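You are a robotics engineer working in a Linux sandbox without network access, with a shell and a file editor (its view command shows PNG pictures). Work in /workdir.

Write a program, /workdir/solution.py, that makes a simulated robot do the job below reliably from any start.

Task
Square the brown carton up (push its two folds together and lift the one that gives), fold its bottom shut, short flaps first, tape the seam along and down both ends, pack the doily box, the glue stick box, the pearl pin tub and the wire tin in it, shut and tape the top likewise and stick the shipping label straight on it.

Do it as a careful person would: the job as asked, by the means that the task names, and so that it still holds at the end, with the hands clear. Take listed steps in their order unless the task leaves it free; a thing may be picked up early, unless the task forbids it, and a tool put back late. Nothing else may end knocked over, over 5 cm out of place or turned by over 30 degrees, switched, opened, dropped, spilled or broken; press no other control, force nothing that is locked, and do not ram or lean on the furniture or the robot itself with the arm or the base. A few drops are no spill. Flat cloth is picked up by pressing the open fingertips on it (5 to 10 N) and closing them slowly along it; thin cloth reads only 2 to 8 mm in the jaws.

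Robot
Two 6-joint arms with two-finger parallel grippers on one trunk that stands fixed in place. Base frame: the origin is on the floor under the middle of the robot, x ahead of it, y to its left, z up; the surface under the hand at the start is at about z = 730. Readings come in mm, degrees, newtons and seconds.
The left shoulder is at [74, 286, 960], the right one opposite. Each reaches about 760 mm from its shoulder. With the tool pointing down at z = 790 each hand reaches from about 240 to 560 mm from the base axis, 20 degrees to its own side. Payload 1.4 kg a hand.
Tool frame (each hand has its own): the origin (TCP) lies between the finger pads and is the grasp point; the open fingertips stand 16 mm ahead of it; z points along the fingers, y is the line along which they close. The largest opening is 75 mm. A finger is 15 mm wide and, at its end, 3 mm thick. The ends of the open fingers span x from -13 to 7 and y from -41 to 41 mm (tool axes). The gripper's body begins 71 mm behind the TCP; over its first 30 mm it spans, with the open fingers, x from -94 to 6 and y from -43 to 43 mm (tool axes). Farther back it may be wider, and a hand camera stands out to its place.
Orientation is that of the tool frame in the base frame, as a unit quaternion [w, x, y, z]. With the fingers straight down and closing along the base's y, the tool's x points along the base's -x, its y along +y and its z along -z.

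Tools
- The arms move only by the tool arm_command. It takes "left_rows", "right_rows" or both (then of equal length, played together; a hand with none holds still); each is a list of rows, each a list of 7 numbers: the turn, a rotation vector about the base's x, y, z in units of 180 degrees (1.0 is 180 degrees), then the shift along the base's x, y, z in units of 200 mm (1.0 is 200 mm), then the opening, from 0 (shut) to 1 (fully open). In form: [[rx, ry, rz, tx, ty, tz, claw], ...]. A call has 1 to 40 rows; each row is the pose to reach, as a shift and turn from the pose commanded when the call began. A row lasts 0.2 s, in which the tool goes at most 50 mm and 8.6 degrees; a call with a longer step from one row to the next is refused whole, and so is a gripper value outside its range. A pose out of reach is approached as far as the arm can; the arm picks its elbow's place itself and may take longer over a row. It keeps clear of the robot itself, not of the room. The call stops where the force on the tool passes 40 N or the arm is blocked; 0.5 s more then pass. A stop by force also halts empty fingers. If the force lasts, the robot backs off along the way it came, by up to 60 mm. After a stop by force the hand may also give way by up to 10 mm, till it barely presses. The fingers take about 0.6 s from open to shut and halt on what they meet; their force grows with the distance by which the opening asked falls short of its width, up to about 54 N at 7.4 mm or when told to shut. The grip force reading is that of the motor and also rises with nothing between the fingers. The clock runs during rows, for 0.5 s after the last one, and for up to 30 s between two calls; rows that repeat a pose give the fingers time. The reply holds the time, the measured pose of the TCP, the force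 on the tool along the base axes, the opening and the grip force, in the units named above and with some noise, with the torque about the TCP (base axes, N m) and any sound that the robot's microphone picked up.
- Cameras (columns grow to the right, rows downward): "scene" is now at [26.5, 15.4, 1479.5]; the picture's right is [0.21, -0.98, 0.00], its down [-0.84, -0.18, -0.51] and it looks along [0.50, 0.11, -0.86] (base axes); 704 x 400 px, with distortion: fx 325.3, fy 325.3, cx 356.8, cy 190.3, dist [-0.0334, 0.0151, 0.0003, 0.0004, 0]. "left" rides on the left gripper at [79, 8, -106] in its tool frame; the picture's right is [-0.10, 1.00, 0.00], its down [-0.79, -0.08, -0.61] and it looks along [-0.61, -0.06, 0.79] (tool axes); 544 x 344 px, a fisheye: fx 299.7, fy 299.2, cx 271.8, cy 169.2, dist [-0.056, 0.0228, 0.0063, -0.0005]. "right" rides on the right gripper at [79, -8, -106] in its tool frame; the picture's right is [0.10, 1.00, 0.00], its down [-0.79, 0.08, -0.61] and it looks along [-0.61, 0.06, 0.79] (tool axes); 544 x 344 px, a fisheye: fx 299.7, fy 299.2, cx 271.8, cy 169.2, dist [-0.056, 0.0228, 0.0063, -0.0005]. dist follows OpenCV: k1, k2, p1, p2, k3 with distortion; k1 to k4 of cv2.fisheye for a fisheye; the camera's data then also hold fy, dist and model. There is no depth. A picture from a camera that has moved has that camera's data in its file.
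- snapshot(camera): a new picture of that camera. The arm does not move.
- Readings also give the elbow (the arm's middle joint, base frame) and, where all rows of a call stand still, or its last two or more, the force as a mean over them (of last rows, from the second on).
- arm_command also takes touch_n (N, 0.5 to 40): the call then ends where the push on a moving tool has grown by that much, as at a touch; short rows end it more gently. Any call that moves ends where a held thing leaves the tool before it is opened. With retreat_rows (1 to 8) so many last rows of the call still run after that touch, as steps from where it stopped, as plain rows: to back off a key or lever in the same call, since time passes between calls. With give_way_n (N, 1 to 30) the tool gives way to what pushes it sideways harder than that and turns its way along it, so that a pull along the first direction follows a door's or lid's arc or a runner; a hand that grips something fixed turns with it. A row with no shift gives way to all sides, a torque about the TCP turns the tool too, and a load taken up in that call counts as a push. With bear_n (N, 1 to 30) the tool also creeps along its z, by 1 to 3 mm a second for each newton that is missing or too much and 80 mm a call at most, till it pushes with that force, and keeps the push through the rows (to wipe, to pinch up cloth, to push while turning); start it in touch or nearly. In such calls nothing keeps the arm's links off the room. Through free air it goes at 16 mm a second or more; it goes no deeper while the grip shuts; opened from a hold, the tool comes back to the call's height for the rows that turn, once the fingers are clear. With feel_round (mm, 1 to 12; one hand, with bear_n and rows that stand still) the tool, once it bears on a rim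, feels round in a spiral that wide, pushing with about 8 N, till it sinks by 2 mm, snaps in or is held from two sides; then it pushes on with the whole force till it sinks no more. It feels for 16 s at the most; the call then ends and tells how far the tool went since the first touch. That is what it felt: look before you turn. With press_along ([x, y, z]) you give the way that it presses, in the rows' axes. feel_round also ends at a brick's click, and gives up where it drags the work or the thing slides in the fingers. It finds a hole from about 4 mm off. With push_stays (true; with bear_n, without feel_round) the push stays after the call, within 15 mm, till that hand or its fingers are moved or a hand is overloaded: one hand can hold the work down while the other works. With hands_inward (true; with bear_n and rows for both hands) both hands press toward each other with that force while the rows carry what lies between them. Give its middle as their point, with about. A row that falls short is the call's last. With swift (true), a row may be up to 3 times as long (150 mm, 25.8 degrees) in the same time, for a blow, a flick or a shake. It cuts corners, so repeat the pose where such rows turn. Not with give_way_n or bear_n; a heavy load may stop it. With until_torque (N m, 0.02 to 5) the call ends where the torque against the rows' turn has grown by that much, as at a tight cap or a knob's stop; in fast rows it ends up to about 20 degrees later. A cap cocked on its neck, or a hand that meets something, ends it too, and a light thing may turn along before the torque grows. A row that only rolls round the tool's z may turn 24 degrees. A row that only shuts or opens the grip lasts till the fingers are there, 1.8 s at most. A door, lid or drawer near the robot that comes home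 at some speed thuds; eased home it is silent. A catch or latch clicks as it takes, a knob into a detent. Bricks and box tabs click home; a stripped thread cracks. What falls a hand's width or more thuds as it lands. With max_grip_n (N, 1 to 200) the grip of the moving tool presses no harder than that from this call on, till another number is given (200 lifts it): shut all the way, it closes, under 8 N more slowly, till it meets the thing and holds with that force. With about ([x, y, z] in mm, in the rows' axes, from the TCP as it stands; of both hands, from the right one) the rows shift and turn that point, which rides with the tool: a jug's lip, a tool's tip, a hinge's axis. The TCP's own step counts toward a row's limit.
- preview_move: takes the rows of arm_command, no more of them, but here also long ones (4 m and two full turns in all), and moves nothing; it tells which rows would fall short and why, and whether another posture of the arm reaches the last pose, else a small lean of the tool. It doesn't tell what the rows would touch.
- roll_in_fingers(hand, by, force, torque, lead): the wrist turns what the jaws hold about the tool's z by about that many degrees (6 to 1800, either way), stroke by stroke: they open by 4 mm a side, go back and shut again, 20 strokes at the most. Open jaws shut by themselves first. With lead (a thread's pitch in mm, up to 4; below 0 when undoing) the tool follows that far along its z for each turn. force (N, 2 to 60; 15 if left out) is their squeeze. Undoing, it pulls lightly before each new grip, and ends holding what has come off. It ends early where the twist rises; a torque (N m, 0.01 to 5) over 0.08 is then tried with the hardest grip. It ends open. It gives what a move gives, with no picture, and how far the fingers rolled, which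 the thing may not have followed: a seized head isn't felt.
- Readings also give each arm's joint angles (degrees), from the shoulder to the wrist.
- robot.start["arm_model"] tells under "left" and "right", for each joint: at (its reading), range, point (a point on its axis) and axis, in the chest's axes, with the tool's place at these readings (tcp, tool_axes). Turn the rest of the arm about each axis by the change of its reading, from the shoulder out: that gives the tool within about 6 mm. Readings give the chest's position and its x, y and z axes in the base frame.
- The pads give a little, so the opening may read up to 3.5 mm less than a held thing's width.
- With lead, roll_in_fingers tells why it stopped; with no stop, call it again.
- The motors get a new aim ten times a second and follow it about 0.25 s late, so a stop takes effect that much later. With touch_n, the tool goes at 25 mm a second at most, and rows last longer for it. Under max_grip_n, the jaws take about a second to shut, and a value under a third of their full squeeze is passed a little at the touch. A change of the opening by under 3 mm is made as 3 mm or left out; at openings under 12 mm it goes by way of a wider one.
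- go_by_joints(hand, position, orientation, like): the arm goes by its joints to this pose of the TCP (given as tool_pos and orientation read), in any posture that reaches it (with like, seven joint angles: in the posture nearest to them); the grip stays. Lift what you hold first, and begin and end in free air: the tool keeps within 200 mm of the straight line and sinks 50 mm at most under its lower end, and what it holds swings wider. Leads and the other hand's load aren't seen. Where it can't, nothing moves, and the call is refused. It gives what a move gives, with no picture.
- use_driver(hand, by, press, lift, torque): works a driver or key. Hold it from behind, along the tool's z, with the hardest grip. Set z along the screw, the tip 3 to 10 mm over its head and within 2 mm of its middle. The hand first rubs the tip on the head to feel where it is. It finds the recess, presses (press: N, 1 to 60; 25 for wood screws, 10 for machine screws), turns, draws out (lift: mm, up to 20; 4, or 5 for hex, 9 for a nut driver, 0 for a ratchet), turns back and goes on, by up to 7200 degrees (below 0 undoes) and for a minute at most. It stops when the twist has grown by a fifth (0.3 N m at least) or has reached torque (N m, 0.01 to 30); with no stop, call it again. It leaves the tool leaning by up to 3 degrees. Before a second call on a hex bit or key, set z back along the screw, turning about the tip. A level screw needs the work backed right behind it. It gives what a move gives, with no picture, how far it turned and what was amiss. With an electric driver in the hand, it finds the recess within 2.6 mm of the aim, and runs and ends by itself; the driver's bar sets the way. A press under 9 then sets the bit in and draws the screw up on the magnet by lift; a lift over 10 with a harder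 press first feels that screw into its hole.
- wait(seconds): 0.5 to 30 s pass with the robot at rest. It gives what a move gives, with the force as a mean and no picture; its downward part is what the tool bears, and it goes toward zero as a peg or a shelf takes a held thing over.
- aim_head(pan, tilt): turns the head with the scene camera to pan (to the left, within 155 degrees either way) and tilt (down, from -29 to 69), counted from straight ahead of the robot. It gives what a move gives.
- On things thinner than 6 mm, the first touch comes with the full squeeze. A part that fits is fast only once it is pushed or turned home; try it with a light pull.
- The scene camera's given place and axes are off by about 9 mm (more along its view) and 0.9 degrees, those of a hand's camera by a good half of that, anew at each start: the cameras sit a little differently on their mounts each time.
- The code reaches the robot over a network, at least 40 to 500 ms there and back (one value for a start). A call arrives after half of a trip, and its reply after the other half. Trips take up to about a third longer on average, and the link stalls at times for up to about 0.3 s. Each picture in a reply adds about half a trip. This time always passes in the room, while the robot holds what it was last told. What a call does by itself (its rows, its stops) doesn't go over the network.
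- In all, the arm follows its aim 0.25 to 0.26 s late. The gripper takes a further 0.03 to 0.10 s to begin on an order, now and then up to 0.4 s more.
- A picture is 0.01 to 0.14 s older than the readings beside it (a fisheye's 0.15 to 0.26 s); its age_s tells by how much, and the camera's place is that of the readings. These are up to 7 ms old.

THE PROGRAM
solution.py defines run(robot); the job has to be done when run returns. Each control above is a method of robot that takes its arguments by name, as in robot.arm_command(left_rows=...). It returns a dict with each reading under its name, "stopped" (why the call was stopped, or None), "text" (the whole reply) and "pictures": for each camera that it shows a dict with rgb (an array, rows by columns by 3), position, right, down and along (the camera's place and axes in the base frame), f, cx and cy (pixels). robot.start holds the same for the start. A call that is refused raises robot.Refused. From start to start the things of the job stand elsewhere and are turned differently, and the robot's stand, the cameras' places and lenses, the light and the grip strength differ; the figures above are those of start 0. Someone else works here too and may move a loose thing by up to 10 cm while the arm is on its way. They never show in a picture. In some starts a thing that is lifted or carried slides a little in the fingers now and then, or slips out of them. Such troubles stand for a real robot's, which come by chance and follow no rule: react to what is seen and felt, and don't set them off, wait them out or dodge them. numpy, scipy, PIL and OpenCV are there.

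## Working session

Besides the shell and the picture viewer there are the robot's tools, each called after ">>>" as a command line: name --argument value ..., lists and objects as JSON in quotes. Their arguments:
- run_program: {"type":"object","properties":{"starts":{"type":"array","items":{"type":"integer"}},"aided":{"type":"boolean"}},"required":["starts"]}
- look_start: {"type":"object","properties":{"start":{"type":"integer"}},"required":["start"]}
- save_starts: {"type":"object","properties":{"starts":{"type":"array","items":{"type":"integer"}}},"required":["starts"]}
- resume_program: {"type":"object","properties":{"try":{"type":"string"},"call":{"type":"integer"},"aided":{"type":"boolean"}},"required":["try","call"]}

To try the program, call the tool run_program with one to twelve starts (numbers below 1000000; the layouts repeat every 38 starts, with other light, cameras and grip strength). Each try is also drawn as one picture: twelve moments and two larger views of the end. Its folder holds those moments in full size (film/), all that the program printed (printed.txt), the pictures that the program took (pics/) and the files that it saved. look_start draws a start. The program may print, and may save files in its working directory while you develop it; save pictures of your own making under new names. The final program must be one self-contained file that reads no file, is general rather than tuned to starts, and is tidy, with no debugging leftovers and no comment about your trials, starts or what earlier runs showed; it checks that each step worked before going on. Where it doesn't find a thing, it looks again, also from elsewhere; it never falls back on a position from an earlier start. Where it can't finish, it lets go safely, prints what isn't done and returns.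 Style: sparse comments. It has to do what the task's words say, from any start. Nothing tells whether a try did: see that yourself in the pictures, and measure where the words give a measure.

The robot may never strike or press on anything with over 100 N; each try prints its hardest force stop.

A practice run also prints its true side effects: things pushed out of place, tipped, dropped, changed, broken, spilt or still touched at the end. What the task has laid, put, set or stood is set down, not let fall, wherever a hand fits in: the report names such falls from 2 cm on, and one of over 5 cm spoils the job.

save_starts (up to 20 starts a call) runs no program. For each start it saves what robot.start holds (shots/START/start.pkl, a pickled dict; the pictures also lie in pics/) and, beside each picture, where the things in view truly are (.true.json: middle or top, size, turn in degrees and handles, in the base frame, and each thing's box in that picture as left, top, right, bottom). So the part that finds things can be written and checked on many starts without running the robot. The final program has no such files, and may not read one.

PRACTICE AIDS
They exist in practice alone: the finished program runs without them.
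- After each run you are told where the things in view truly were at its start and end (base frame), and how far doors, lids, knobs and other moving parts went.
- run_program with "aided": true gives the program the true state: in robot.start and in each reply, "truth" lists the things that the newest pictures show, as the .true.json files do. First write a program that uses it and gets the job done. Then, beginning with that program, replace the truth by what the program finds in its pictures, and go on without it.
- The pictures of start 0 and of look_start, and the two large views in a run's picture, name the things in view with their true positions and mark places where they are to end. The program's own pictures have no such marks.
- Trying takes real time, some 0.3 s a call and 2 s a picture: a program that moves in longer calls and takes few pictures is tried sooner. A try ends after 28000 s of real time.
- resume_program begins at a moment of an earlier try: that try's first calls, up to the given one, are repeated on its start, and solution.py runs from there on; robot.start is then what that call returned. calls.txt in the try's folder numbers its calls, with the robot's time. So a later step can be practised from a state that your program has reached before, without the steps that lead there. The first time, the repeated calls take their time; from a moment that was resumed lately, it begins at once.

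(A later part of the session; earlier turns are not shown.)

>>> run_program --starts '[2,0,8,33]' --aided true

```text
start 2: the program ran to its end; ended at 33 s after 23 calls; force stops 0; side effects: none; picture: runs/021_start2/film.png
truly, at the start (base frame, mm): brown carton middle [386.0, 0.0, 732.0], turned -88.0 degrees; doily box middle [496.0, 194.0, 746.0], turned -64.0 degrees; brown carton inside top [347.0, -1.0, 803.0], turned -88.0 degrees; glue stick box middle [346.0, 247.0, 741.0], turned -36.0 degrees; pearl pin tub middle [630.0, -142.0, 747.0], turned 127.0 degrees; wire tin middle [788.0, -315.0, 743.0], turned 159.0 degrees; shipping label middle [539.0, 330.0, 805.0], turned -91.0 degrees; doily ruffle middle [202.0, 558.0, 769.0], turned -16.0 degrees; doily ruffle middle [285.0, 574.0, 769.0], turned 31.0 degrees; doily ruffle middle [186.0, 643.0, 769.0], turned -157.0 degrees; doily ruffle middle [268.0, 659.0, 769.0], turned -110.0 degrees; ribbon bow middle [390.0, 595.0, 762.0], turned 101.0 degrees; teal tape gun middle [497.0, -400.0, 759.0], turned 16.0 degrees; pick board middle [277.0, 617.0, 743.0], turned -79.0 degrees; doily ruffle middle [351.0, 675.0, 769.0], turned -63.0 degrees; brown carton right bottom flap middle [315.0, -173.0, 734.0], turned to -0.0 degrees (shut 90.0, open 0.0)
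truly, at the end (base frame, mm): brown carton middle [424.0, -59.0, 732.0], turned -94.0 degrees; doily box middle [496.0, 194.0, 746.0], turned -64.0 degrees; brown carton inside top [384.0, -56.0, 803.0], turned -94.0 degrees; glue stick box middle [346.0, 247.0, 741.0], turned -36.0 degrees; pearl pin tub middle [630.0, -142.0, 747.0], turned 127.0 degrees; wire tin middle [788.0, -315.0, 743.0], turned 159.0 degrees; shipping label middle [539.0, 330.0, 805.0], turned -91.0 degrees; brown carton left wall middle [426.0, -29.0, 738.0], turned to 2.0 degrees (shut 90.0, open 0.0); brown carton left bottom flap middle [349.0, -23.0, 738.0], turned to 0.0 degrees (shut 90.0, open 0.0); brown carton left top flap middle [503.0, -35.0, 738.0], turned to 0.0 degrees (shut 90.0, open 0.0); brown carton back wall middle [413.0, -199.0, 741.0], turned to 178.0 degrees (shut 90.0, open 0.0); brown carton front bottom flap middle [343.0, -53.0, 732.0], turned to 0.0 degrees (shut 90.0, open 0.0); brown carton front top flap middle [505.0, -65.0, 732.0], turned to 0.1 degrees (shut 90.0, open 0.0); brown carton back top flap middle [494.0, -205.0, 741.0], turned to 0.0 degrees (shut 90.0, open 0.0); brown carton back bottom flap middle [332.0, -193.0, 741.0], turned to 0.0 degrees (shut 90.0, open 0.0); teal tape gun middle [498.0, -400.0, 759.0], turned 15.0 degrees
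truly, parts that move: brown carton right bottom flap turns from 90 (shut) to 0 (open) degrees: -0 at the start, -0 to -0 on the way, -0 at the end; brown carton right wall turns from 90 (shut) to 0 (open) degrees: 2 at the start, 2 to 2 on the way, 2 at the end; brown carton left wall turns from 90 (shut) to 0 (open) degrees: 2 at the start, 2 to 2 on the way, 2 at the end; brown carton back wall turns from 90 (shut) to 0 (open) degrees: 178 at the start, 178 to 178 on the way, 178 at the end; brown carton left bottom flap turns from 90 (shut) to 0 (open) degrees: 0 at the start, 0 to 0 on the way, 0 at the end; brown carton right top flap turns from 90 (shut) to 0 (open) degrees: -0 at the start, -0 to -0 on the way, -0 at the end; brown carton left top flap turns from 90 (shut) to 0 (open) degrees: 0 at the start, 0 to 0 on the way, 0 at the end; brown carton back top flap turns from 90 (shut) to 0 (open) degrees: 0 at the start, 0 to 0 on the way, 0 at the end
  #3 arm_ {'touch_n': 6} L [383.6  43.3 748.6] F[ 1.5 -0.3  1.2] o0.0 g43.0  stopped in row 9 (left hand): touch [line] 
  #4 arm_ {'touch_n': 6} R [ 392.9 -184.9  758.7] F[-2.5 -1.1  1.2] o0.0 g43.2  stopped in row 7 (right hand): touch [line] 
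(array([429.,  -1., 730.]), -95.0)
  #10 arm_ {'touch_n': 6} L [440.4 130.5 742.3] F[ 1.   0.7 -1. ] o0.0 g43.1  stopped in row 9 (left hand): touch [line] 
  #11 arm_ {'touch_n': 6} R [ 405.6 -279.7  767.7] F[-0.2 -0.4  0. ] o4.2 g0.0  stopped in row 3 (right hand): touch [line] 
contact [435.4  71.4 741.5] [ 411.3 -221.8  767.3] 294.1847388807184 4.2
span -59.9696112097389 [-0.8 -0.4  0.2] [-0.6  0.2 -1.6]
   T c[424.0, -59.0, 732.0] y-94.0 t0 bbf=0.0 btf=0.0 bw=178.0 fbf=0.0 ftf=0.1 lbf=0.0 ltf=0.0 lw=2.0 rbf=-0.0 rtf=-0.0 rw=2.0
CK open call 23

start 0: the program ran to its end; ended at 33 s after 23 calls; force stops 0; side effects: none; picture: runs/021_start0/film.png
truly, at the start (base frame, mm): brown carton middle [324.0, -78.0, 732.0], turned -70.0 degrees; doily box middle [226.0, 128.0, 746.0], turned -132.0 degrees; brown carton inside top [286.0, -91.0, 803.0], turned -70.0 degrees; glue stick box middle [236.0, 282.0, 741.0], turned 23.0 degrees; pearl pin tub middle [581.0, -277.0, 747.0], turned -10.0 degrees; wire tin middle [639.0, -344.0, 743.0], turned -171.0 degrees; shipping label middle [521.0, 232.0, 805.0], turned -92.0 degrees; brown carton left wall middle [313.0, -49.0, 738.0], turned to 2.0 degrees (shut 90.0, open 0.0); brown carton left bottom flap middle [241.0, -75.0, 738.0], turned to 0.0 degrees (shut 90.0, open 0.0); brown carton left top flap middle [386.0, -23.0, 738.0], turned to 0.0 degrees (shut 90.0, open 0.0); brown carton front bottom flap middle [247.0, -105.0, 732.0], turned to 0.0 degrees (shut 90.0, open 0.0); brown carton front top flap middle [400.0, -50.0, 732.0], turned to 0.0 degrees (shut 90.0, open 0.0); teal tape gun middle [451.0, -472.0, 759.0], turned 24.0 degrees; brown carton back bottom flap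 middle [294.0, -237.0, 741.0], turned to 0.0 degrees (shut 90.0, open 0.0); brown carton back wall middle [371.0, -209.0, 741.0], turned to 178.0 degrees (shut 90.0, open 0.0); brown carton back top flap middle [447.0, -182.0, 741.0], turned to 0.0 degrees (shut 90.0, open 0.0)
truly, at the end (base frame, mm): brown carton middle [426.0, -120.0, 732.0], turned -92.0 degrees; doily box middle [226.0, 128.0, 746.0], turned -132.0 degrees; brown carton inside top [386.0, -118.0, 803.0], turned -92.0 degrees; glue stick box middle [236.0, 282.0, 741.0], turned 23.0 degrees; pearl pin tub middle [581.0, -277.0, 747.0], turned -10.0 degrees; wire tin middle [639.0, -344.0, 743.0], turned -171.0 degrees; shipping label middle [521.0, 232.0, 805.0], turned -92.0 degrees; brown carton left wall middle [427.0, -90.0, 738.0], turned to 2.0 degrees (shut 90.0, open 0.0); brown carton left bottom flap middle [350.0, -87.0, 738.0], turned to 0.0 degrees (shut 90.0, open 0.0); brown carton left top flap middle [504.0, -93.0, 738.0], turned to 0.0 degrees (shut 90.0, open 0.0); brown carton back wall middle [421.0, -260.0, 741.0], turned to 178.0 degrees (shut 90.0, open 0.0); brown carton front bottom flap middle [345.0, -117.0, 732.0], turned to 0.1 degrees (shut 90.0, open 0.0); brown carton front top flap middle [507.0, -123.0, 732.0], turned to 0.1 degrees (shut 90.0, open 0.0); brown carton back bottom flap middle [339.0, -257.0, 741.0], turned to 0.0 degrees (shut 90.0, open 0.0); brown carton back top flap middle [502.0, -263.0, 741.0], turned to 0.0 degrees (shut 90.0, open 0.0); teal tape gun middle [453.0, -476.0, 759.0], turned 24.0 degrees
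truly, parts that move: brown carton left wall turns from 90 (shut) to 0 (open) degrees: 2 at the start, 2 to 2 on the way, 2 at the end; brown carton left bottom flap turns from 90 (shut) to 0 (open) degrees: 0 at the start, 0 to 0 on the way, 0 at the end; brown carton left top flap turns from 90 (shut) to 0 (open) degrees: 0 at the start, 0 to 0 on the way, 0 at the end; brown carton front bottom flap turns from 90 (shut) to 0 (open) degrees: 0 at the start, 0 to 0.1 on the way, 0.1 at the end; brown carton front top flap turns from 90 (shut) to 0 (open) degrees: 0 at the start, 0 to 0.1 on the way, 0.1 at the end; brown carton back bottom flap turns from 90 (shut) to 0 (open) degrees: 0 at the start, 0 to 0 on the way, 0 at the end; brown carton back wall turns from 90 (shut) to 0 (open) degrees: 178 at the start, 178 to 178 on the way, 178 at the end; brown carton back top flap turns from 90 (shut) to 0 (open) degrees: 0 at the start, 0 to 0 on the way, 0 at the end
  #3 arm_ {'touch_n': 6} L [307.9 -38.5 757.3] F[ 1.4 -1.  -0.1] o0.0 g42.1  stopped in row 8 (left hand): touch [line] 
  #4 arm_ {'touch_n': 6} R [ 386.4 -250.5  760.1] F[ 1.6 -0.9  0.1] o0.0 g41.3  stopped in row 7 (right hand): touch [line] 
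(array([430., -79., 730.]), -94.0)
  #10 arm_ {'touch_n': 6} L [437.1  54.3 743.7] F[1.7 0.9 1.3] o0.0 g42.2  stopped in row 9 (left hand): touch [line] 
  #11 arm_ {'touch_n': 6} R [ 407.6 -353.1  770.4] F[-0.4 -0.1  0.9] o3.6 g0.1  stopped in row 3 (right hand): touch [line] 
contact [429.   -1.  744.3] [ 409.8 -292.2  771.8] 291.829975731548 3.9
span -63.26926869240208 [ 2.5 -1.5 -1.3] [ 1.5 -1.1 -1. ]
   T c[426.0, -120.0, 732.0] y-92.0 t0 bbf=0.0 btf=0.0 bw=178.0 fbf=0.1 ftf=0.1 lbf=0.0 ltf=0.0 lw=2.0
CK open call 23

start 8: the program ran to its end; ended at 38 s after 23 calls; force stops 0; side effects: none; picture: runs/021_start8/film.png
truly, at the start (base frame, mm): brown carton middle [356.0, -30.0, 732.0], turned -43.0 degrees; doily box middle [326.0, 211.0, 746.0], turned 2.0 degrees; brown carton inside top [329.0, -58.0, 803.0], turned -43.0 degrees; glue stick box middle [340.0, 405.0, 741.0], turned -35.0 degrees; pearl pin tub middle [587.0, -252.0, 747.0], turned -64.0 degrees; wire tin middle [712.0, -293.0, 743.0], turned 35.0 degrees; shipping label middle [474.0, 318.0, 805.0], turned -86.0 degrees; brown carton left top flap middle [387.0, 47.0, 738.0], turned to 0.0 degrees (shut 90.0, open 0.0); teal tape gun middle [430.0, -409.0, 759.0], turned 22.0 degrees; brown carton left wall middle [334.0, -9.0, 738.0], turned to 2.0 degrees (shut 90.0, open 0.0); brown carton front top flap middle [412.0, 30.0, 732.0], turned to 0.0 degrees (shut 90.0, open 0.0); brown carton left bottom flap middle [281.0, -65.0, 738.0], turned to 0.0 degrees (shut 90.0, open 0.0); brown carton front bottom flap middle [300.0, -89.0, 732.0], turned to 0.0 degrees (shut 90.0, open 0.0); label feeder middle [500.0, 320.0, 767.0], turned -86.0 degrees;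 brown carton back bottom flap middle [402.0, -185.0, 741.0], turned to 0.0 degrees (shut 90.0, open 0.0); brown carton right bottom flap middle [427.0, -203.0, 734.0], turned to -0.0 degrees (shut 90.0, open 0.0)
truly, at the end (base frame, mm): brown carton middle [356.0, -30.0, 732.0], turned -43.0 degrees; doily box middle [326.0, 211.0, 746.0], turned 2.0 degrees; brown carton inside top [329.0, -58.0, 803.0], turned -43.0 degrees; glue stick box middle [340.0, 405.0, 741.0], turned -35.0 degrees; pearl pin tub middle [587.0, -252.0, 747.0], turned -64.0 degrees; wire tin middle [712.0, -293.0, 743.0], turned 35.0 degrees; shipping label middle [474.0, 318.0, 805.0], turned -86.0 degrees; brown carton left bottom flap middle [281.0, -65.0, 738.0], turned to 0.0 degrees (shut 90.0, open 0.0); brown carton left wall middle [334.0, -9.0, 738.0], turned to 2.0 degrees (shut 90.0, open 0.0); brown carton front bottom flap middle [300.0, -89.0, 732.0], turned to 0.0 degrees (shut 90.0, open 0.0); brown carton left top flap middle [387.0, 47.0, 738.0], turned to 0.0 degrees (shut 90.0, open 0.0); brown carton front top flap middle [412.0, 30.0, 732.0], turned to 0.0 degrees (shut 90.0, open 0.0); brown carton back bottom flap middle [402.0, -185.0, 741.0], turned to 0.0 degrees (shut 90.0, open 0.0); brown carton back wall middle [458.0, -126.0, 741.0], turned to 178.0 degrees (shut 90.0, open 0.0); brown carton back top flap middle [514.0, -67.0, 741.0], turned to 0.0 degrees (shut 90.0, open 0.0); teal tape gun middle [430.0, -409.0, 759.0], turned 22.0 degrees
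truly, parts that move: brown carton left top flap turns from 90 (shut) to 0 (open) degrees: 0 at the start, 0 to 0 on the way, 0 at the end; brown carton left wall turns from 90 (shut) to 0 (open) degrees: 2 at the start, 2 to 2 on the way, 2 at the end; brown carton front top flap turns from 90 (shut) to 0 (open) degrees: 0 at the start, 0 to 0 on the way, 0 at the end; brown carton left bottom flap turns from 90 (shut) to 0 (open) degrees: 0 at the start, 0 to 0 on the way, 0 at the end; brown carton front bottom flap turns from 90 (shut) to 0 (open) degrees: 0 at the start, 0 to 0 on the way, 0 at the end; brown carton back bottom flap turns from 90 (shut) to 0 (open) degrees: 0 at the start, 0 to 0 on the way, 0 at the end; brown carton right bottom flap turns from 90 (shut) to 0 (open) degrees: -0 at the start, -0 to -0 on the way, -0 at the end; brown carton back wall turns from 90 (shut) to 0 (open) degrees: 178 at the start, 178 to 178 on the way, 178 at the end
(array([356., -30., 730.]), -43.0)
contact [211.3  -4.4 907.4] [ 374.1 -172.7  883.1] 233.84470662211945 6.0
span -121.4186144422982 [-0.2 -1.6  0.6] [-0.2  0.3 -0.9]
   T c[356.0, -30.0, 732.0] y-43.0 t0 bbf=0.0 btf=0.0 bw=178.0 fbf=0.0 ftf=0.0 lbf=0.0 ltf=0.0 lw=2.0 rbf=-0.0
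CK open call 23

start 33: the program ran to its end; ended at 23 s after 22 calls; force stops 0; side effects: none; picture: runs/021_start33/film.png
truly, at the start (base frame, mm): brown carton middle [312.0, -11.0, 732.0], turned -103.0 degrees; doily box middle [418.0, 181.0, 746.0], turned -30.0 degrees; brown carton inside top [274.0, -2.0, 803.0], turned -103.0 degrees; glue stick box middle [312.0, 272.0, 741.0], turned 128.0 degrees; pearl pin tub middle [550.0, -273.0, 747.0], turned 76.0 degrees; wire tin middle [639.0, -374.0, 743.0], turned 36.0 degrees; shipping label middle [563.0, 295.0, 805.0], turned -100.0 degrees; brown carton left bottom flap middle [244.0, 36.0, 738.0], turned to 0.0 degrees (shut 90.0, open 0.0); brown carton left wall middle [319.0, 19.0, 738.0], turned to 2.0 degrees (shut 90.0, open 0.0); brown carton front bottom flap middle [233.0, 7.0, 732.0], turned to 0.0 degrees (shut 90.0, open 0.0); teal tape gun middle [436.0, -485.0, 759.0], turned 21.0 degrees; brown carton left top flap middle [394.0, 1.0, 738.0], turned to 0.0 degrees (shut 90.0, open 0.0); brown carton front top flap middle [392.0, -29.0, 732.0], turned to 0.0 degrees (shut 90.0, open 0.0); brown carton right top flap middle [350.0, -194.0, 734.0], turned to -0.0 degrees (shut 90.0, open 0.0); brown carton right wall middle [274.0, -177.0, 734.0], turned to 2.0 degrees (shut 90.0, open 0.0); label feeder middle [588.0, 290.0, 767.0], turned -100.0 degrees
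truly, at the end (base frame, mm): brown carton middle [255.0, -15.0, 732.0], turned -90.0 degrees; doily box middle [418.0, 181.0, 746.0], turned -30.0 degrees; brown carton inside top [216.0, -15.0, 803.0], turned -90.0 degrees; glue stick box middle [312.0, 272.0, 741.0], turned 128.0 degrees; pearl pin tub middle [550.0, -273.0, 747.0], turned 76.0 degrees; wire tin middle [639.0, -374.0, 743.0], turned 36.0 degrees; shipping label middle [563.0, 295.0, 805.0], turned -100.0 degrees; brown carton right wall middle [256.0, -185.0, 734.0], turned to 2.0 degrees (shut 90.0, open 0.0); brown carton left wall middle [255.0, 15.0, 738.0], turned to 2.0 degrees (shut 90.0, open 0.0); brown carton back wall middle [256.0, -155.0, 741.0], turned to 178.0 degrees (shut 90.0, open 0.0); brown carton right top flap middle [333.0, -185.0, 734.0], turned to -0.0 degrees (shut 90.0, open 0.0); brown carton back top flap middle [337.0, -155.0, 741.0], turned to 0.0 degrees (shut 90.0, open 0.0); brown carton left bottom flap middle [178.0, 15.0, 738.0], turned to 0.0 degrees (shut 90.0, open 0.0); brown carton left top flap middle [333.0, 15.0, 738.0], turned to 0.0 degrees (shut 90.0, open 0.0); brown carton right bottom flap middle [178.0, -185.0, 734.0], turned to -0.0 degrees (shut 90.0, open 0.0); brown carton back bottom flap middle [174.0, -155.0, 741.0], turned to 0.0 degrees (shut 90.0, open 0.0)
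truly, parts that move: brown carton left bottom flap turns from 90 (shut) to 0 (open) degrees: 0 at the start, 0 to 0 on the way, 0 at the end; brown carton left wall turns from 90 (shut) to 0 (open) degrees: 2 at the start, 2 to 2 on the way, 2 at the end; brown carton front bottom flap turns from 90 (shut) to 0 (open) degrees: 0 at the start, 0 to 0.1 on the way, 0.1 at the end; brown carton left top flap turns from 90 (shut) to 0 (open) degrees: 0 at the start, 0 to 0 on the way, 0 at the end; brown carton front top flap turns from 90 (shut) to 0 (open) degrees: 0 at the start, 0 to 0 on the way, 0 at the end; brown carton right top flap turns from 90 (shut) to 0 (open) degrees: -0 at the start, -0 to -0 on the way, -0 at the end; brown carton right wall turns from 90 (shut) to 0 (open) degrees: 2 at the start, 2 to 2 on the way, 2 at the end; brown carton back wall turns from 90 (shut) to 0 (open) degrees: 178 at the start, 178 to 178 on the way, 178 at the end
  #3 arm_ {'touch_n': 6} L [320.5  32.9 755.1] F[ 2.7  0.5 -0.4] o0.0 g39.0  stopped in row 7 (left hand): touch [line] 
  #4 arm_ {'touch_n': 6} R [ 270.5 -191.   776.9] F[ 2.4 -0.8  0.8] o0.0 g35.5  stopped in row 3 (right hand): touch (hand on the robot's body) [line] {'right hand out of reach, approached as far as the arm can': "row 2 (row 2: the arm would meet the robot's body; short by 5.0 mm and 0.0 degrees)"}
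(array([256., -16., 730.]), -90.0)
contact [247.9  56.8 758.9] [ 264.4 -194.9  774.8] 251.7 6.0
span 0.6999999999999887 [-0.9  0.4  0. ] [ 7.7 -1.7  8. ]
   T c[255.0, -15.0, 732.0] y-90.0 t0 bbf=0.0 btf=0.0 bw=178.0 fbf=0.1 ftf=0.0 lbf=0.0 ltf=0.0 lw=2.0 rbf=-0.0 rtf=-0.0 rw=2.0
CK open call 22
```

```bash
cd /workdir; ls; ls dev runs; cat dev/core.py
```

```text
dev
pics
runs
shots
solution.py
start0
tmp
dev:
__pycache__
core.py
dbg.py
job.py
montage.py
overlay.py
t_kin.py
t_views.py

runs:
003_start2
004_start2
005_start2
006_start2
007_start2
008_start2
009_start2
010_start2
011_start2
012_start2
013_start2
014_start2
015_start2
016_start2
017_start2
018_start2
019_start2
020_start2
021_start0
021_start2
021_start33
021_start8
import math
import re
import numpy as np
import cv2
from scipy.spatial.transform import Rotation as Rot

TABLE = 730.0
X, Y, Z = np.eye(3)
HANDS = ('left', 'right')
STIFFNESS = np.array([300.0, 380, 300, 18, 14.5, 11])  # N m per radian


def vec(*a):
    return np.array(a, float)


def unit(v):
    return np.asarray(v, float) / np.linalg.norm(v)


def turn(axis, deg):
    return Rot.from_rotvec(unit(axis) * math.radians(deg)).as_matrix()


def rotvec(R):
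    return Rot.from_matrix(R).as_rotvec()


def angle(R):
    return math.degrees(np.linalg.norm(rotvec(R)))


def heading(deg):
    return vec(math.cos(math.radians(deg)), math.sin(math.radians(deg)), 0)


def bearing(v):
    return math.degrees(math.atan2(v[1], v[0]))


def wrap(deg, period=360.0):
    return (deg + period / 2) % period - period / 2


def frame(z, y):
    """Tool axes with the fingers along z, closing as nearly as possible along y."""
    z = unit(z)
    y = unit(y - z * np.dot(y, z))
    return np.column_stack([np.cross(y, z), y, z])


def down(yaw=0.0, pitch=0.0, roll=0.0):
    """Fingers down, swung forward by pitch and to the left by roll, the whole turned by yaw."""
    return turn(Z, yaw) @ turn(Y, -pitch) @ turn(X, roll) @ np.diag([-1.0, 1.0, -1.0])


class Kinematics:
    """Closed-form joint angles of one arm, with the lengths taken from the robot's arm model."""

    def __init__(self, model, chest):
        pt = np.array(model['point']) + chest
        ax = np.array(model['axis'])
        tool = np.array(model['tool_axes'])
        self.sign = np.sign(ax[0][2])
        self.base = vec(pt[0][0], pt[0][1], pt[1][2])
        self.lead = np.linalg.norm((pt[1] - self.base)[:2])
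        self.upper = np.linalg.norm(pt[3] - pt[1])
        self.fore = np.linalg.norm(pt[4] - pt[3])
        wrist = pt[6] + ax[6] * np.dot(pt[5] - pt[6], ax[6])
        self.link = np.linalg.norm(wrist - pt[4])
        self.wrist = tool @ (wrist - np.array(model['tcp']) - chest)
        used = [0, 1, 3, 4, 5, 6]
        self.range = np.array(model['range'])[used]
        self.zero = np.zeros(6)
        self.zero = np.array(model['at'])[used] - self.solve(np.array(model['tcp']) + chest, tool.T)[0]

    def solve(self, p, R):
        """Joint angles and the places of shoulder, elbow, wrist pitch and wrist yaw; None if out of reach."""
        w = p + R @ self.wrist
        e = unit((w - self.base) * [1, 1, 0])
        n = np.cross(Z, e)
        z = R[:, 2]
        d = unit(z - n * np.dot(z, n))
        j4 = w - self.link * d
        s = self.base + self.lead * e
        r, h = np.dot(j4 - s, e), j4[2] - s[2]
        span = math.hypot(r, h)
        if not abs(self.upper - self.fore) + 1 < span < self.upper + self.fore:
            return None, None
        up = math.atan2(h, r) + math.acos((self.upper ** 2 + span ** 2 - self.fore ** 2) / (2 * self.upper * span))
        elbow = s + self.upper * (math.cos(up) * e + math.sin(up) * Z)
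        fore = math.atan2(j4[2] - elbow[2], np.dot(j4 - elbow, e))
        dip = math.atan2(d[2], np.dot(d, e))
        a5 = np.cross(d, n)
        q = np.degrees([self.sign * math.atan2(e[1], e[0]), -up, up - fore, fore - dip,
                        -self.sign * math.asin(np.dot(z, n)),
                        -self.sign * math.atan2(np.dot(a5, R[:, 1]), np.dot(a5, R[:, 0]))])
        return wrap(q + self.zero), np.array([s, elbow, j4, w])

    def forward(self, q):
        """Tool pose at these joint angles, with each joint's axis and a point on it."""
        q = q - self.zero
        e = heading(self.sign * q[0])
        n = np.cross(Z, e)
        s = self.base + self.lead * e
        elbow = s + self.upper * turn(n, q[1]) @ e
        j4 = elbow + self.fore * turn(n, q[1] + q[2]) @ e
        d = turn(n, q[1] + q[2] + q[3]) @ e
        w = j4 + self.link * d
        a5 = np.cross(d, n)
        z = turn(a5, -self.sign * q[4]) @ d
        x = turn(z, self.sign * q[5]) @ a5
        R = np.column_stack([x, np.cross(z, x), z])
        axes = np.array([self.sign * Z, n, n, n, -self.sign * a5, self.sign * z])
        return w - R @ self.wrist, R, axes, np.array([self.base, s, elbow, j4, w, w])

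    def levers(self, q, at):
        """Motion of a point on the tool for each joint's turn (mm per radian)."""
        _, _, axes, points = self.forward(q)
        return np.cross(axes, at - points)

    def pressing(self, p, R, force, at=None):
        """The pose to command so that the soft joints push with this force while the tool is at (p, R)."""
        q = self.solve(p, R)[0]
        if q is None:
            return p, R
        torque = self.levers(q, p if at is None else at) @ force / 1000
        return self.forward(q + np.degrees(torque / STIFFNESS))[:2]

    def margin(self, p, R):
        """Degrees left to the nearest joint stop (negative: not reachable)."""
        q = self.solve(p, R)[0]
        if q is None:
            return -99.0
        return float(np.minimum(q - self.range[:, 0], self.range[:, 1] - q).min())


class Camera:
    """A picture with its lens and its pose (columns of R: right, down, along)."""

    def __init__(self, pic):
        self.rgb = np.asarray(pic['rgb'])
        self.p = np.array(pic['position'], float)
        self.R = Rot.from_matrix(np.column_stack([pic['right'], pic['down'], pic['along']])).as_matrix()
        self.K = np.array([[pic['f'], 0, pic['cx']], [0, pic.get('fy', pic['f']), pic['cy']], [0, 0, 1.0]])
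        self.dist = np.array(pic.get('dist', np.zeros(5)), float)
        self.fisheye = pic.get('model') == 'fisheye'

    def project(self, pts):
        pts = np.asarray(pts, float)
        c = (pts.reshape(-1, 3) - self.p) @ self.R
        k = self.dist
        if self.fisheye:
            r = np.hypot(c[:, 0], c[:, 1]) + 1e-9
            t = np.minimum(np.arctan2(r, c[:, 2]), 1.5)
            xy = c[:, :2] * (t * np.polyval([k[3], k[2], k[1], k[0], 1], t * t) / r)[:, None]
        else:
            x, y = (c[:, :2] / np.maximum(c[:, 2:], 1.0)).T
            s = x * x + y * y
            g = 1 + k[0] * s + k[1] * s * s + k[4] * s ** 3
            xy = np.column_stack([x * g + 2 * k[2] * x * y + k[3] * (s + 2 * x * x),
                                  y * g + k[2] * (s + 2 * y * y) + 2 * k[3] * x * y])
        return (xy * self.K.diagonal()[:2] + self.K[:2, 2]).reshape(pts.shape[:-1] + (2,))

    def rays(self, px):
        px = np.asarray(px, float)
        if self.fisheye:
            xy = (px.reshape(-1, 2) - self.K[:2, 2]) / self.K.diagonal()[:2]
            r = np.linalg.norm(xy, axis=1) + 1e-9
            t = r.copy()
            for _ in range(12):
                t = r / np.polyval([*self.dist[3::-1], 1], t * t)
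            d = np.column_stack([xy * (np.sin(t) / r)[:, None], np.cos(t)])
        else:
            xy = cv2.undistortPoints(px.reshape(-1, 1, 2), self.K, self.dist).reshape(-1, 2)
            d = np.column_stack([xy, np.ones(len(xy))])
            d /= np.linalg.norm(d, axis=1)[:, None]
        return (d @ self.R.T).reshape(px.shape[:-1] + (3,))

    def on_plane(self, px, z):
        d = self.rays(px)
        return self.p + d * ((z - self.p[2]) / d[..., 2])[..., None]


def blend(a, b, t):
    return a[0] + (b[0] - a[0]) * t, Rot.from_rotvec(rotvec(b[1] @ a[1].T) * t).as_matrix() @ a[1]


def nearest(path, pose):
    """The pose on a path that is closest to the given one."""
    poses = [blend(a, b, t) for a, b in zip(path, path[1:]) for t in np.linspace(0, 1, 21)]
    return min(poses, key=lambda q: np.sum((q[0] - pose[0]) ** 2) + angle(q[1] @ pose[1].T) ** 2)


class Rig:
    """Both arms, driven by absolute poses (p, R) with the opening in mm."""

    def __init__(self, robot):
        self.robot = robot
        self.state = robot.start
        chest = np.array(robot.start['chest position'])
        self.kin = {h: Kinematics(robot.start['arm_model'][h], chest) for h in HANDS}
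        self.aim = {h: self.pose(h) for h in HANDS}
        self.jaws = {h: 75.0 if self.opening(h) > 70 else self.opening(h) for h in HANDS}

    def pose(self, h):
        w, x, y, z = self.state[h + '_orientation']
        return np.array(self.state[h + '_tool_pos']), Rot.from_quat([x, y, z, w]).as_matrix()

    def opening(self, h):
        return self.state[h + '_opening']

    def force(self, h):
        return np.array(self.state.get(h + '_mean force', self.state[h + '_ft_force']))

    def snap(self, camera):
        return Camera(self.robot.snapshot(camera=camera)['pictures'][camera])

    def wait(self, seconds):
        self.state = self.robot.wait(seconds=seconds)

    def play(self, tracks, **options):
        """tracks: hand -> one (p, R, opening) a row. Returns why it stopped, or None."""
        count = len(next(iter(tracks.values())))
        for first in range(0, count, 40):
            rows = {}
            for h, track in tracks.items():
                p0, R0 = self.aim[h]
                rows[h + '_rows'] = [[*map(float, rotvec(R @ R0.T) / math.pi), *map(float, (p - p0) / 200),
                                      float(np.clip(jaws / 75, 0, 1))] for p, R, jaws in track[first:first + 40]]
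            self.state = self.robot.arm_command(**rows, **options)
            why = self.state['stopped']
            row = re.search(r'row (\d+)', why or '')
            for h, track in tracks.items():
                done = [(*self.aim[h], self.jaws[h])] + track[first:first + (min(int(row[1]), 40) if row else 40)]
                self.aim[h], self.jaws[h] = done[-1][:2], done[-1][2]
                if any(key.startswith(h + ' hand out of reach') for key in self.state):
                    self.aim[h] = self.pose(h)
                elif why:
                    self.aim[h] = nearest(done[-4:], self.pose(h))
            if why:
                return why
        return None

    def follow(self, paths, step=30.0, spin=7.0, **options):
        """paths: hand -> waypoints (p, R[, opening]); the hands pass their waypoints together."""
        tracks = {h: [] for h in paths}
        last = {h: (*self.aim[h], self.jaws[h]) for h in paths}
        for points in zip(*paths.values()):
            goal = {h: (np.array(w[0], float), w[1], w[2] if len(w) > 2 else last[h][2]) for h, w in zip(paths, points)}
            n = max(max(np.linalg.norm(goal[h][0] - last[h][0]) / step, angle(goal[h][1] @ last[h][1].T) / spin)
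                    for h in paths)
            n = max(1, math.ceil(n - 1e-6))
            for h in paths:
                tracks[h] += [(*blend(last[h], goal[h], k / n), last[h][2] + (goal[h][2] - last[h][2]) * k / n)
                              for k in range(1, n + 1)]
            last = goal
        return self.play(tracks, **options)

    def move(self, h, p=None, R=None, jaws=None, **options):
        goal = (self.aim[h][0] if p is None else p, self.aim[h][1] if R is None else R,
                self.jaws[h] if jaws is None else jaws)
        return self.follow({h: [goal]}, **options)

    def shift(self, h, by, **options):
        return self.move(h, self.aim[h][0] + by, **options)

    def grip(self, h, jaws, force=200):
        return self.play({h: [(*self.aim[h], jaws)] * 2}, max_grip_n=force)

    def swing(self, h, p, R):
        """Goes by the joints through free air."""
        x, y, z, w = Rot.from_matrix(R).as_quat()
        q = self.kin[h].solve(p, R)[0]
        like = {} if q is None else {'like': [float(v) for v in np.insert(q, 2, 0)]}
        self.state = self.robot.go_by_joints(hand=h, position=[float(v) for v in p],
                                             orientation=[float(v) for v in (w, x, y, z)], **like)
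        self.aim[h] = self.pose(h) if self.state['stopped'] else (np.array(p, float), R)
        return self.state['stopped']
```

```bash
cd /workdir; cat dev/dbg.py dev/job.py solution.py dev/montage.py
```

```text
from core import *
import pickle, os, json
np.set_printoptions(precision=1, suppress=True, linewidth=200)
class Spy:
    """Wraps the robot: logs each call, keeps truth."""
    def __init__(s, robot):
        s.r=robot; s.start=robot.start; s.Refused=robot.Refused; s.quiet=False; s.n=0; s.truth={}; s.log=[]
        s._t(robot.start)
    def _t(s,r):
        for t in r.get('truth',[]) or []: s.truth[t['name']]=t
    def __getattr__(s,name):
        f=getattr(s.r,name)
        def g(**k):
            r=f(**k); s.n+=1; s._t(r)
            s.log.append((s.n,name,k,{a:b for a,b in r.items() if a not in('pictures','text')}))
            if name not in('snapshot','preview_move') and (not s.quiet or r['stopped']):
                hs=[h for h in HANDS if h+'_rows' in k or k.get('hand')==h]
                o={a:b for a,b in k.items() if not a.endswith('_rows') and a not in ('like','position','orientation','hand')}
                line=f'  #{s.n} {name[:4]} {o if o else ""} '
                for h in hs:
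                    line+=f"{h[0].upper()} {np.array(r[h+'_tool_pos'])} F{np.array(r[h+'_ft_force'])} o{r[h+'_opening']} g{r[h+'_finger_force']} "
                known=('left_','right_','chest','head','time','text','truth','pictures','stopped')
                ex={a:b for a,b in r.items() if not a.startswith(known) and 'joints allow' not in a}
                print(line, (r['stopped'] or '').replace('; the commanded pose now lies on the row\'s line, as far along as the tool got',' [line]').replace('the force on the tool changed by as much as was asked','touch'), ex or '')
            return r
        return g
    def show(s,*keys):
        for n,t in s.truth.items():
            if any(k in n for k in keys):
                print('   T',n.replace('brown carton','bc'),t.get('centre',t.get('top')),{a:t[a] for a in ('yaw','tilt','now','size') if a in t})
    def dump(s,name='log.pkl'):
        pickle.dump(s.log,open(name,'wb'))
def load_cam(path):
    d=json.load(open(path+'.json')); d['rgb']=cv2.imread(path+'.png')[...,::-1]
    return Camera(d)
def camera_pose(h, at, target, up):
    """tool pose such that the hand camera stands at `at`, looking at target, picture-up (toward the fingertips' side) near `up`"""
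    s=1 if h=='left' else -1
    Rc=Rot.from_matrix(np.column_stack([[-0.10*s,1,0],[-0.79,-0.08*s,-0.61],[-0.61,-0.06*s,0.79]])).as_matrix()
    a=unit(np.array(target,float)-at); d=-unit(up-a*np.dot(a,up))
    R=np.column_stack([np.cross(d,a),d,a])@Rc.T
    return at-R@vec(79,8*s,-106),R
def rectify(cam,z,x0,x1,y0,y1,s=2.0,grid=50):
    xs=np.arange(x1,x0,-1/s); ys=np.arange(y1,y0,-1/s)
    P=np.stack([*np.meshgrid(xs,ys,indexing='ij'),np.full((len(xs),len(ys)),z)],-1)
    px=cam.project(P).astype(np.float32)
    im=cv2.remap(np.ascontiguousarray(cam.rgb[...,::-1]),px[...,0],px[...,1],cv2.INTER_CUBIC)
    if grid:
        ov=im.copy()
        for x in np.arange(math.ceil(x0/grid)*grid,x1,grid):
            r=int((x1-x)*s); cv2.line(ov,(0,r),(im.shape[1],r),(255,255,255),1); cv2.putText(im,str(int(x)),(0,r-2),0,0.4,(0,0,255),1); cv2.putText(ov,str(int(x)),(0,r-2),0,0.4,(0,0,255),1)
        for y in np.arange(math.ceil(y0/grid)*grid,y1,grid):
            c=int((y1-y)*s); cv2.line(ov,(c,0),(c,im.shape[0]),(255,255,255),1); cv2.putText(im,str(int(y)),(c+1,10),0,0.4,(0,0,255),1); cv2.putText(ov,str(int(y)),(c+1,10),0,0.4,(0,0,255),1)
        im=cv2.addWeighted(im,0.6,ov,0.4,0)
    return im
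def tile(ims,c):
    H=max(i.shape[0] for i in ims); W=max(i.shape[1] for i in ims); rows=(len(ims)+c-1)//c
    m=np.zeros((rows*H,c*W,3),np.uint8)
    for k,i in enumerate(ims): m[k//c*H:k//c*H+i.shape[0],k%c*W:k%c*W+i.shape[1]]=i
    return m

def carton_state(robot):
    T=robot.truth; o=[]
    c=T.get('brown carton')
    if c: o.append(f"c{c['centre']} y{c['yaw']} t{c['tilt']}")
    for n,t in sorted(T.items()):
        if 'now' in t: o.append(''.join(w[0] for w in n.split()[2:])+f"={t['now']:.1f}")
    print('   T',' '.join(o))

def begin(robot, ck=None):
    """ck: 'run/name' of a checkpoint saved by mark()"""
    import glob
    robot=Spy(robot); g=Rig(robot); extra={}
    if ck:
        run,name=ck.split('/')
        d=pickle.load(open(glob.glob(f'/workdir/runs/{run}_*')[0]+f'/ck_{name}.pkl','rb'))
        g.aim,g.jaws,robot.n,extra=d['aim'],d['jaws'],d['n'],d['extra']
        robot.truth={**d['truth'],**robot.truth}
    return robot,g,extra
def mark(g,name,**extra):
    pickle.dump(dict(aim=g.aim,jaws=g.jaws,n=g.robot.n,extra=extra,truth=g.robot.truth),open(f'ck_{name}.pkl','wb'))
    print('CK',name,'call',g.robot.n)

def offline_kin(s=2):
    st=pickle.load(open(f'/workdir/shots/{s}/start.pkl','rb'))
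    return {h:Kinematics(st['arm_model'][h],np.array(st['chest position'])) for h in HANDS}

HP=np.array([[x,y,z] for x in(-94,6) for y in(-43,43) for z in(-71,-101)]+[[94,y,z] for y in(-20,20) for z in(-92,-120)]+[[-44,35,-166],[-44,-35,-166],[-84,0,-166],[-4,0,-166]],float)
def plate_clear(p,R):
    P=p+HP@R.T
    return np.maximum(P[:,0]-160,P[:,2]-862).min()

class TruthEyes:
    def __init__(s,g): s.g=g; s.r=g.robot
    def flat(s):
        s.g.snap('scene')
        if 'brown carton' not in s.r.truth: s.r.aim_head(pan=0,tilt=60); s.g.snap('scene')
        t=s.r.truth['brown carton']; return vec(*t['centre'][:2],730),t['yaw']
from core import *

LENGTH, WIDTH, HEIGHT, FLAP, BOARD = 200.0, 140.0, 91.0, 68.0, 3.5
SIDE = {'left': -1, 'right': 1}


class Job:
    def __init__(self, rig, eyes):
        self.rig, self.eyes = rig, eyes

    def press(self, h, p, R, force):
        return self.rig.kin[h].pressing(p, R, force)

    def touch_down(self, h, depth=45):
        """Lowers a hand until it touches; returns the TCP's place there."""
        self.rig.shift(h, -Z * depth, step=4, touch_n=6)
        return self.rig.pose(h)[0]

    def place_flat(self, goal_x=432, goal_yaw=-95):
        rig = self.rig
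        c, yaw = self.eyes.flat()
        at = {'left': -45, 'right': 185}
        R = lambda h, y: down(y + 90, 0, SIDE[h] * 35)
        goal = c + heading(yaw) * 70 - heading(goal_yaw) * 70
        goal[0] = goal_x
        rig.follow({h: [(c + heading(yaw) * at[h] + Z * z, R(h, yaw), 0) for z in (140, 45)] for h in HANDS})
        z = {h: self.touch_down(h)[2] - TABLE for h in HANDS}
        paths = {h: [] for h in HANDS}
        for t in [0, 0, *np.linspace(0, 1, 12), 1]:
            y = yaw + (goal_yaw - yaw) * t
            for h in HANDS:
                spot = lambda a, b: a + heading(b) * at[h] + Z * z[h]
                way = spot(goal, goal_yaw) - spot(c, yaw)
                drag = 3 * min(1, t * 4) * way / max(15, np.linalg.norm(way))
                paths[h].append(self.press(h, spot(c + (goal - c) * t, y), R(h, y), drag - Z * 5))
        rig.follow(paths)
        rig.follow({h: [(rig.pose(h)[0] + Z * dz, R(h, goal_yaw)) for dz in (0, 30)] for h in HANDS})

    def open_flat(self, gauge):
        rig = self.rig
        c, yaw = self.eyes.flat()
        u = heading(yaw)
        at = {'left': -LENGTH / 2 - 35, 'right': LENGTH / 2 + WIDTH + 42}
        R = {'left': down(yaw + 90, 0, -33), 'right': down(yaw + 90, 0, 45)}
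        jaws = {'left': 0, 'right': gauge}
        rig.follow({h: [(c + u * at[h] + Z * z, R[h], jaws[h]) for z in (50, 34)] for h in HANDS})
        p = {h: self.touch_down(h) for h in HANDS}
        for travel in (14, 8, 5, 5, 4, 4, 4, 4, 4, 4, 4):
            p = {h: p[h] - u * SIDE[h] * travel for h in HANDS}
            rig.follow({h: [self.press(h, p[h], R[h], -Z * 2)] for h in HANDS}, step=5)
            if np.dot(rig.force('right') - rig.force('left'), u) > 9:
                break
        a, b = (rig.pose(h)[0] for h in HANDS)
        print('contact',a,b,np.dot(b-a,u),rig.opening('right'))
        ray = lambda deg: u * math.cos(math.radians(deg)) + Z * math.sin(math.radians(deg))
        hinge = b - WIDTH * ray(2)
        plan = [(2, 8), (2, 13), (3, 15), (5, 16), (8, 17), (12, 17), (17, 16), (23, 14), (29, 12), (35, 10), (40, 9)]
        rig.follow({'left': [self.press('left', a, R['left'], u * f - Z * 2) for _, f in plan],
                    'right': [self.press('right', hinge + WIDTH * ray(t), R['right'], -ray(t / 2) * f) for t, f in plan]})
        span = np.dot(rig.pose('right')[0] - rig.pose('left')[0] - (b - a), u)
        print('span',span,rig.force('left'),rig.force('right'))
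        return a,hinge,u,R
import sys; sys.path.insert(0,'/workdir/dev')
from dbg import *
from job import *
def run(robot):
    robot,g,ex=begin(robot); robot.quiet=True
    j=Job(g,TruthEyes(g))
    j.place_flat(); print(j.eyes.flat())
    r=j.open_flat(5); carton_state(robot)
    mark(g,'open',r=r)
#!/usr/bin/env python3
"""montage.py run_dir [names...] [-s scale] [-c cols] [-o out] [-r x0,y0,x1,y1]"""
import sys,glob,os,cv2,numpy as np,argparse
ap=argparse.ArgumentParser(); ap.add_argument('run'); ap.add_argument('names',nargs='*')
ap.add_argument('-s',type=float,default=1); ap.add_argument('-c',type=int,default=2); ap.add_argument('-o',default='/workdir/tmp/a.png'); ap.add_argument('-r',default=None)
a=ap.parse_args()
run=sorted(glob.glob(f'/workdir/runs/{a.run}*'))[-1] if a.run!='last' else sorted(glob.glob('/workdir/runs/*'),key=os.path.getmtime)[-1]
fs=[]
for n in a.names or ['*']:
    fs+=sorted(glob.glob(f'{run}/pics/*{n}*.png'.replace('**','*').replace('**','*')) if not n.startswith('/') else glob.glob(run+n))
fs=[f for f in fs if not os.path.basename(f).startswith('000') or '000' in a.names]
ims=[]
for f in fs:
    im=cv2.imread(f)
    if a.r and im.shape[1]!=544:
        x0,y0,x1,y1=map(int,a.r.split(',')); im=im[y0:y1,x0:x1]
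    im=cv2.resize(im,None,fx=a.s,fy=a.s,interpolation=cv2.INTER_CUBIC if a.s>1 else cv2.INTER_AREA)
    cv2.putText(im,os.path.basename(f)[:-4],(3,14),0,0.5,(0,0,255),1); ims.append(im)
H=max(i.shape[0] for i in ims); W=max(i.shape[1] for i in ims)
rows=(len(ims)+a.c-1)//a.c
m=np.zeros((rows*H,a.c*W,3),np.uint8)
for k,i in enumerate(ims): m[k//a.c*H:k//a.c*H+i.shape[0],k%a.c*W:k%a.c*W+i.shape[1]]=i
cv2.imwrite(a.o,m); print(run,len(ims),m.shape)
```

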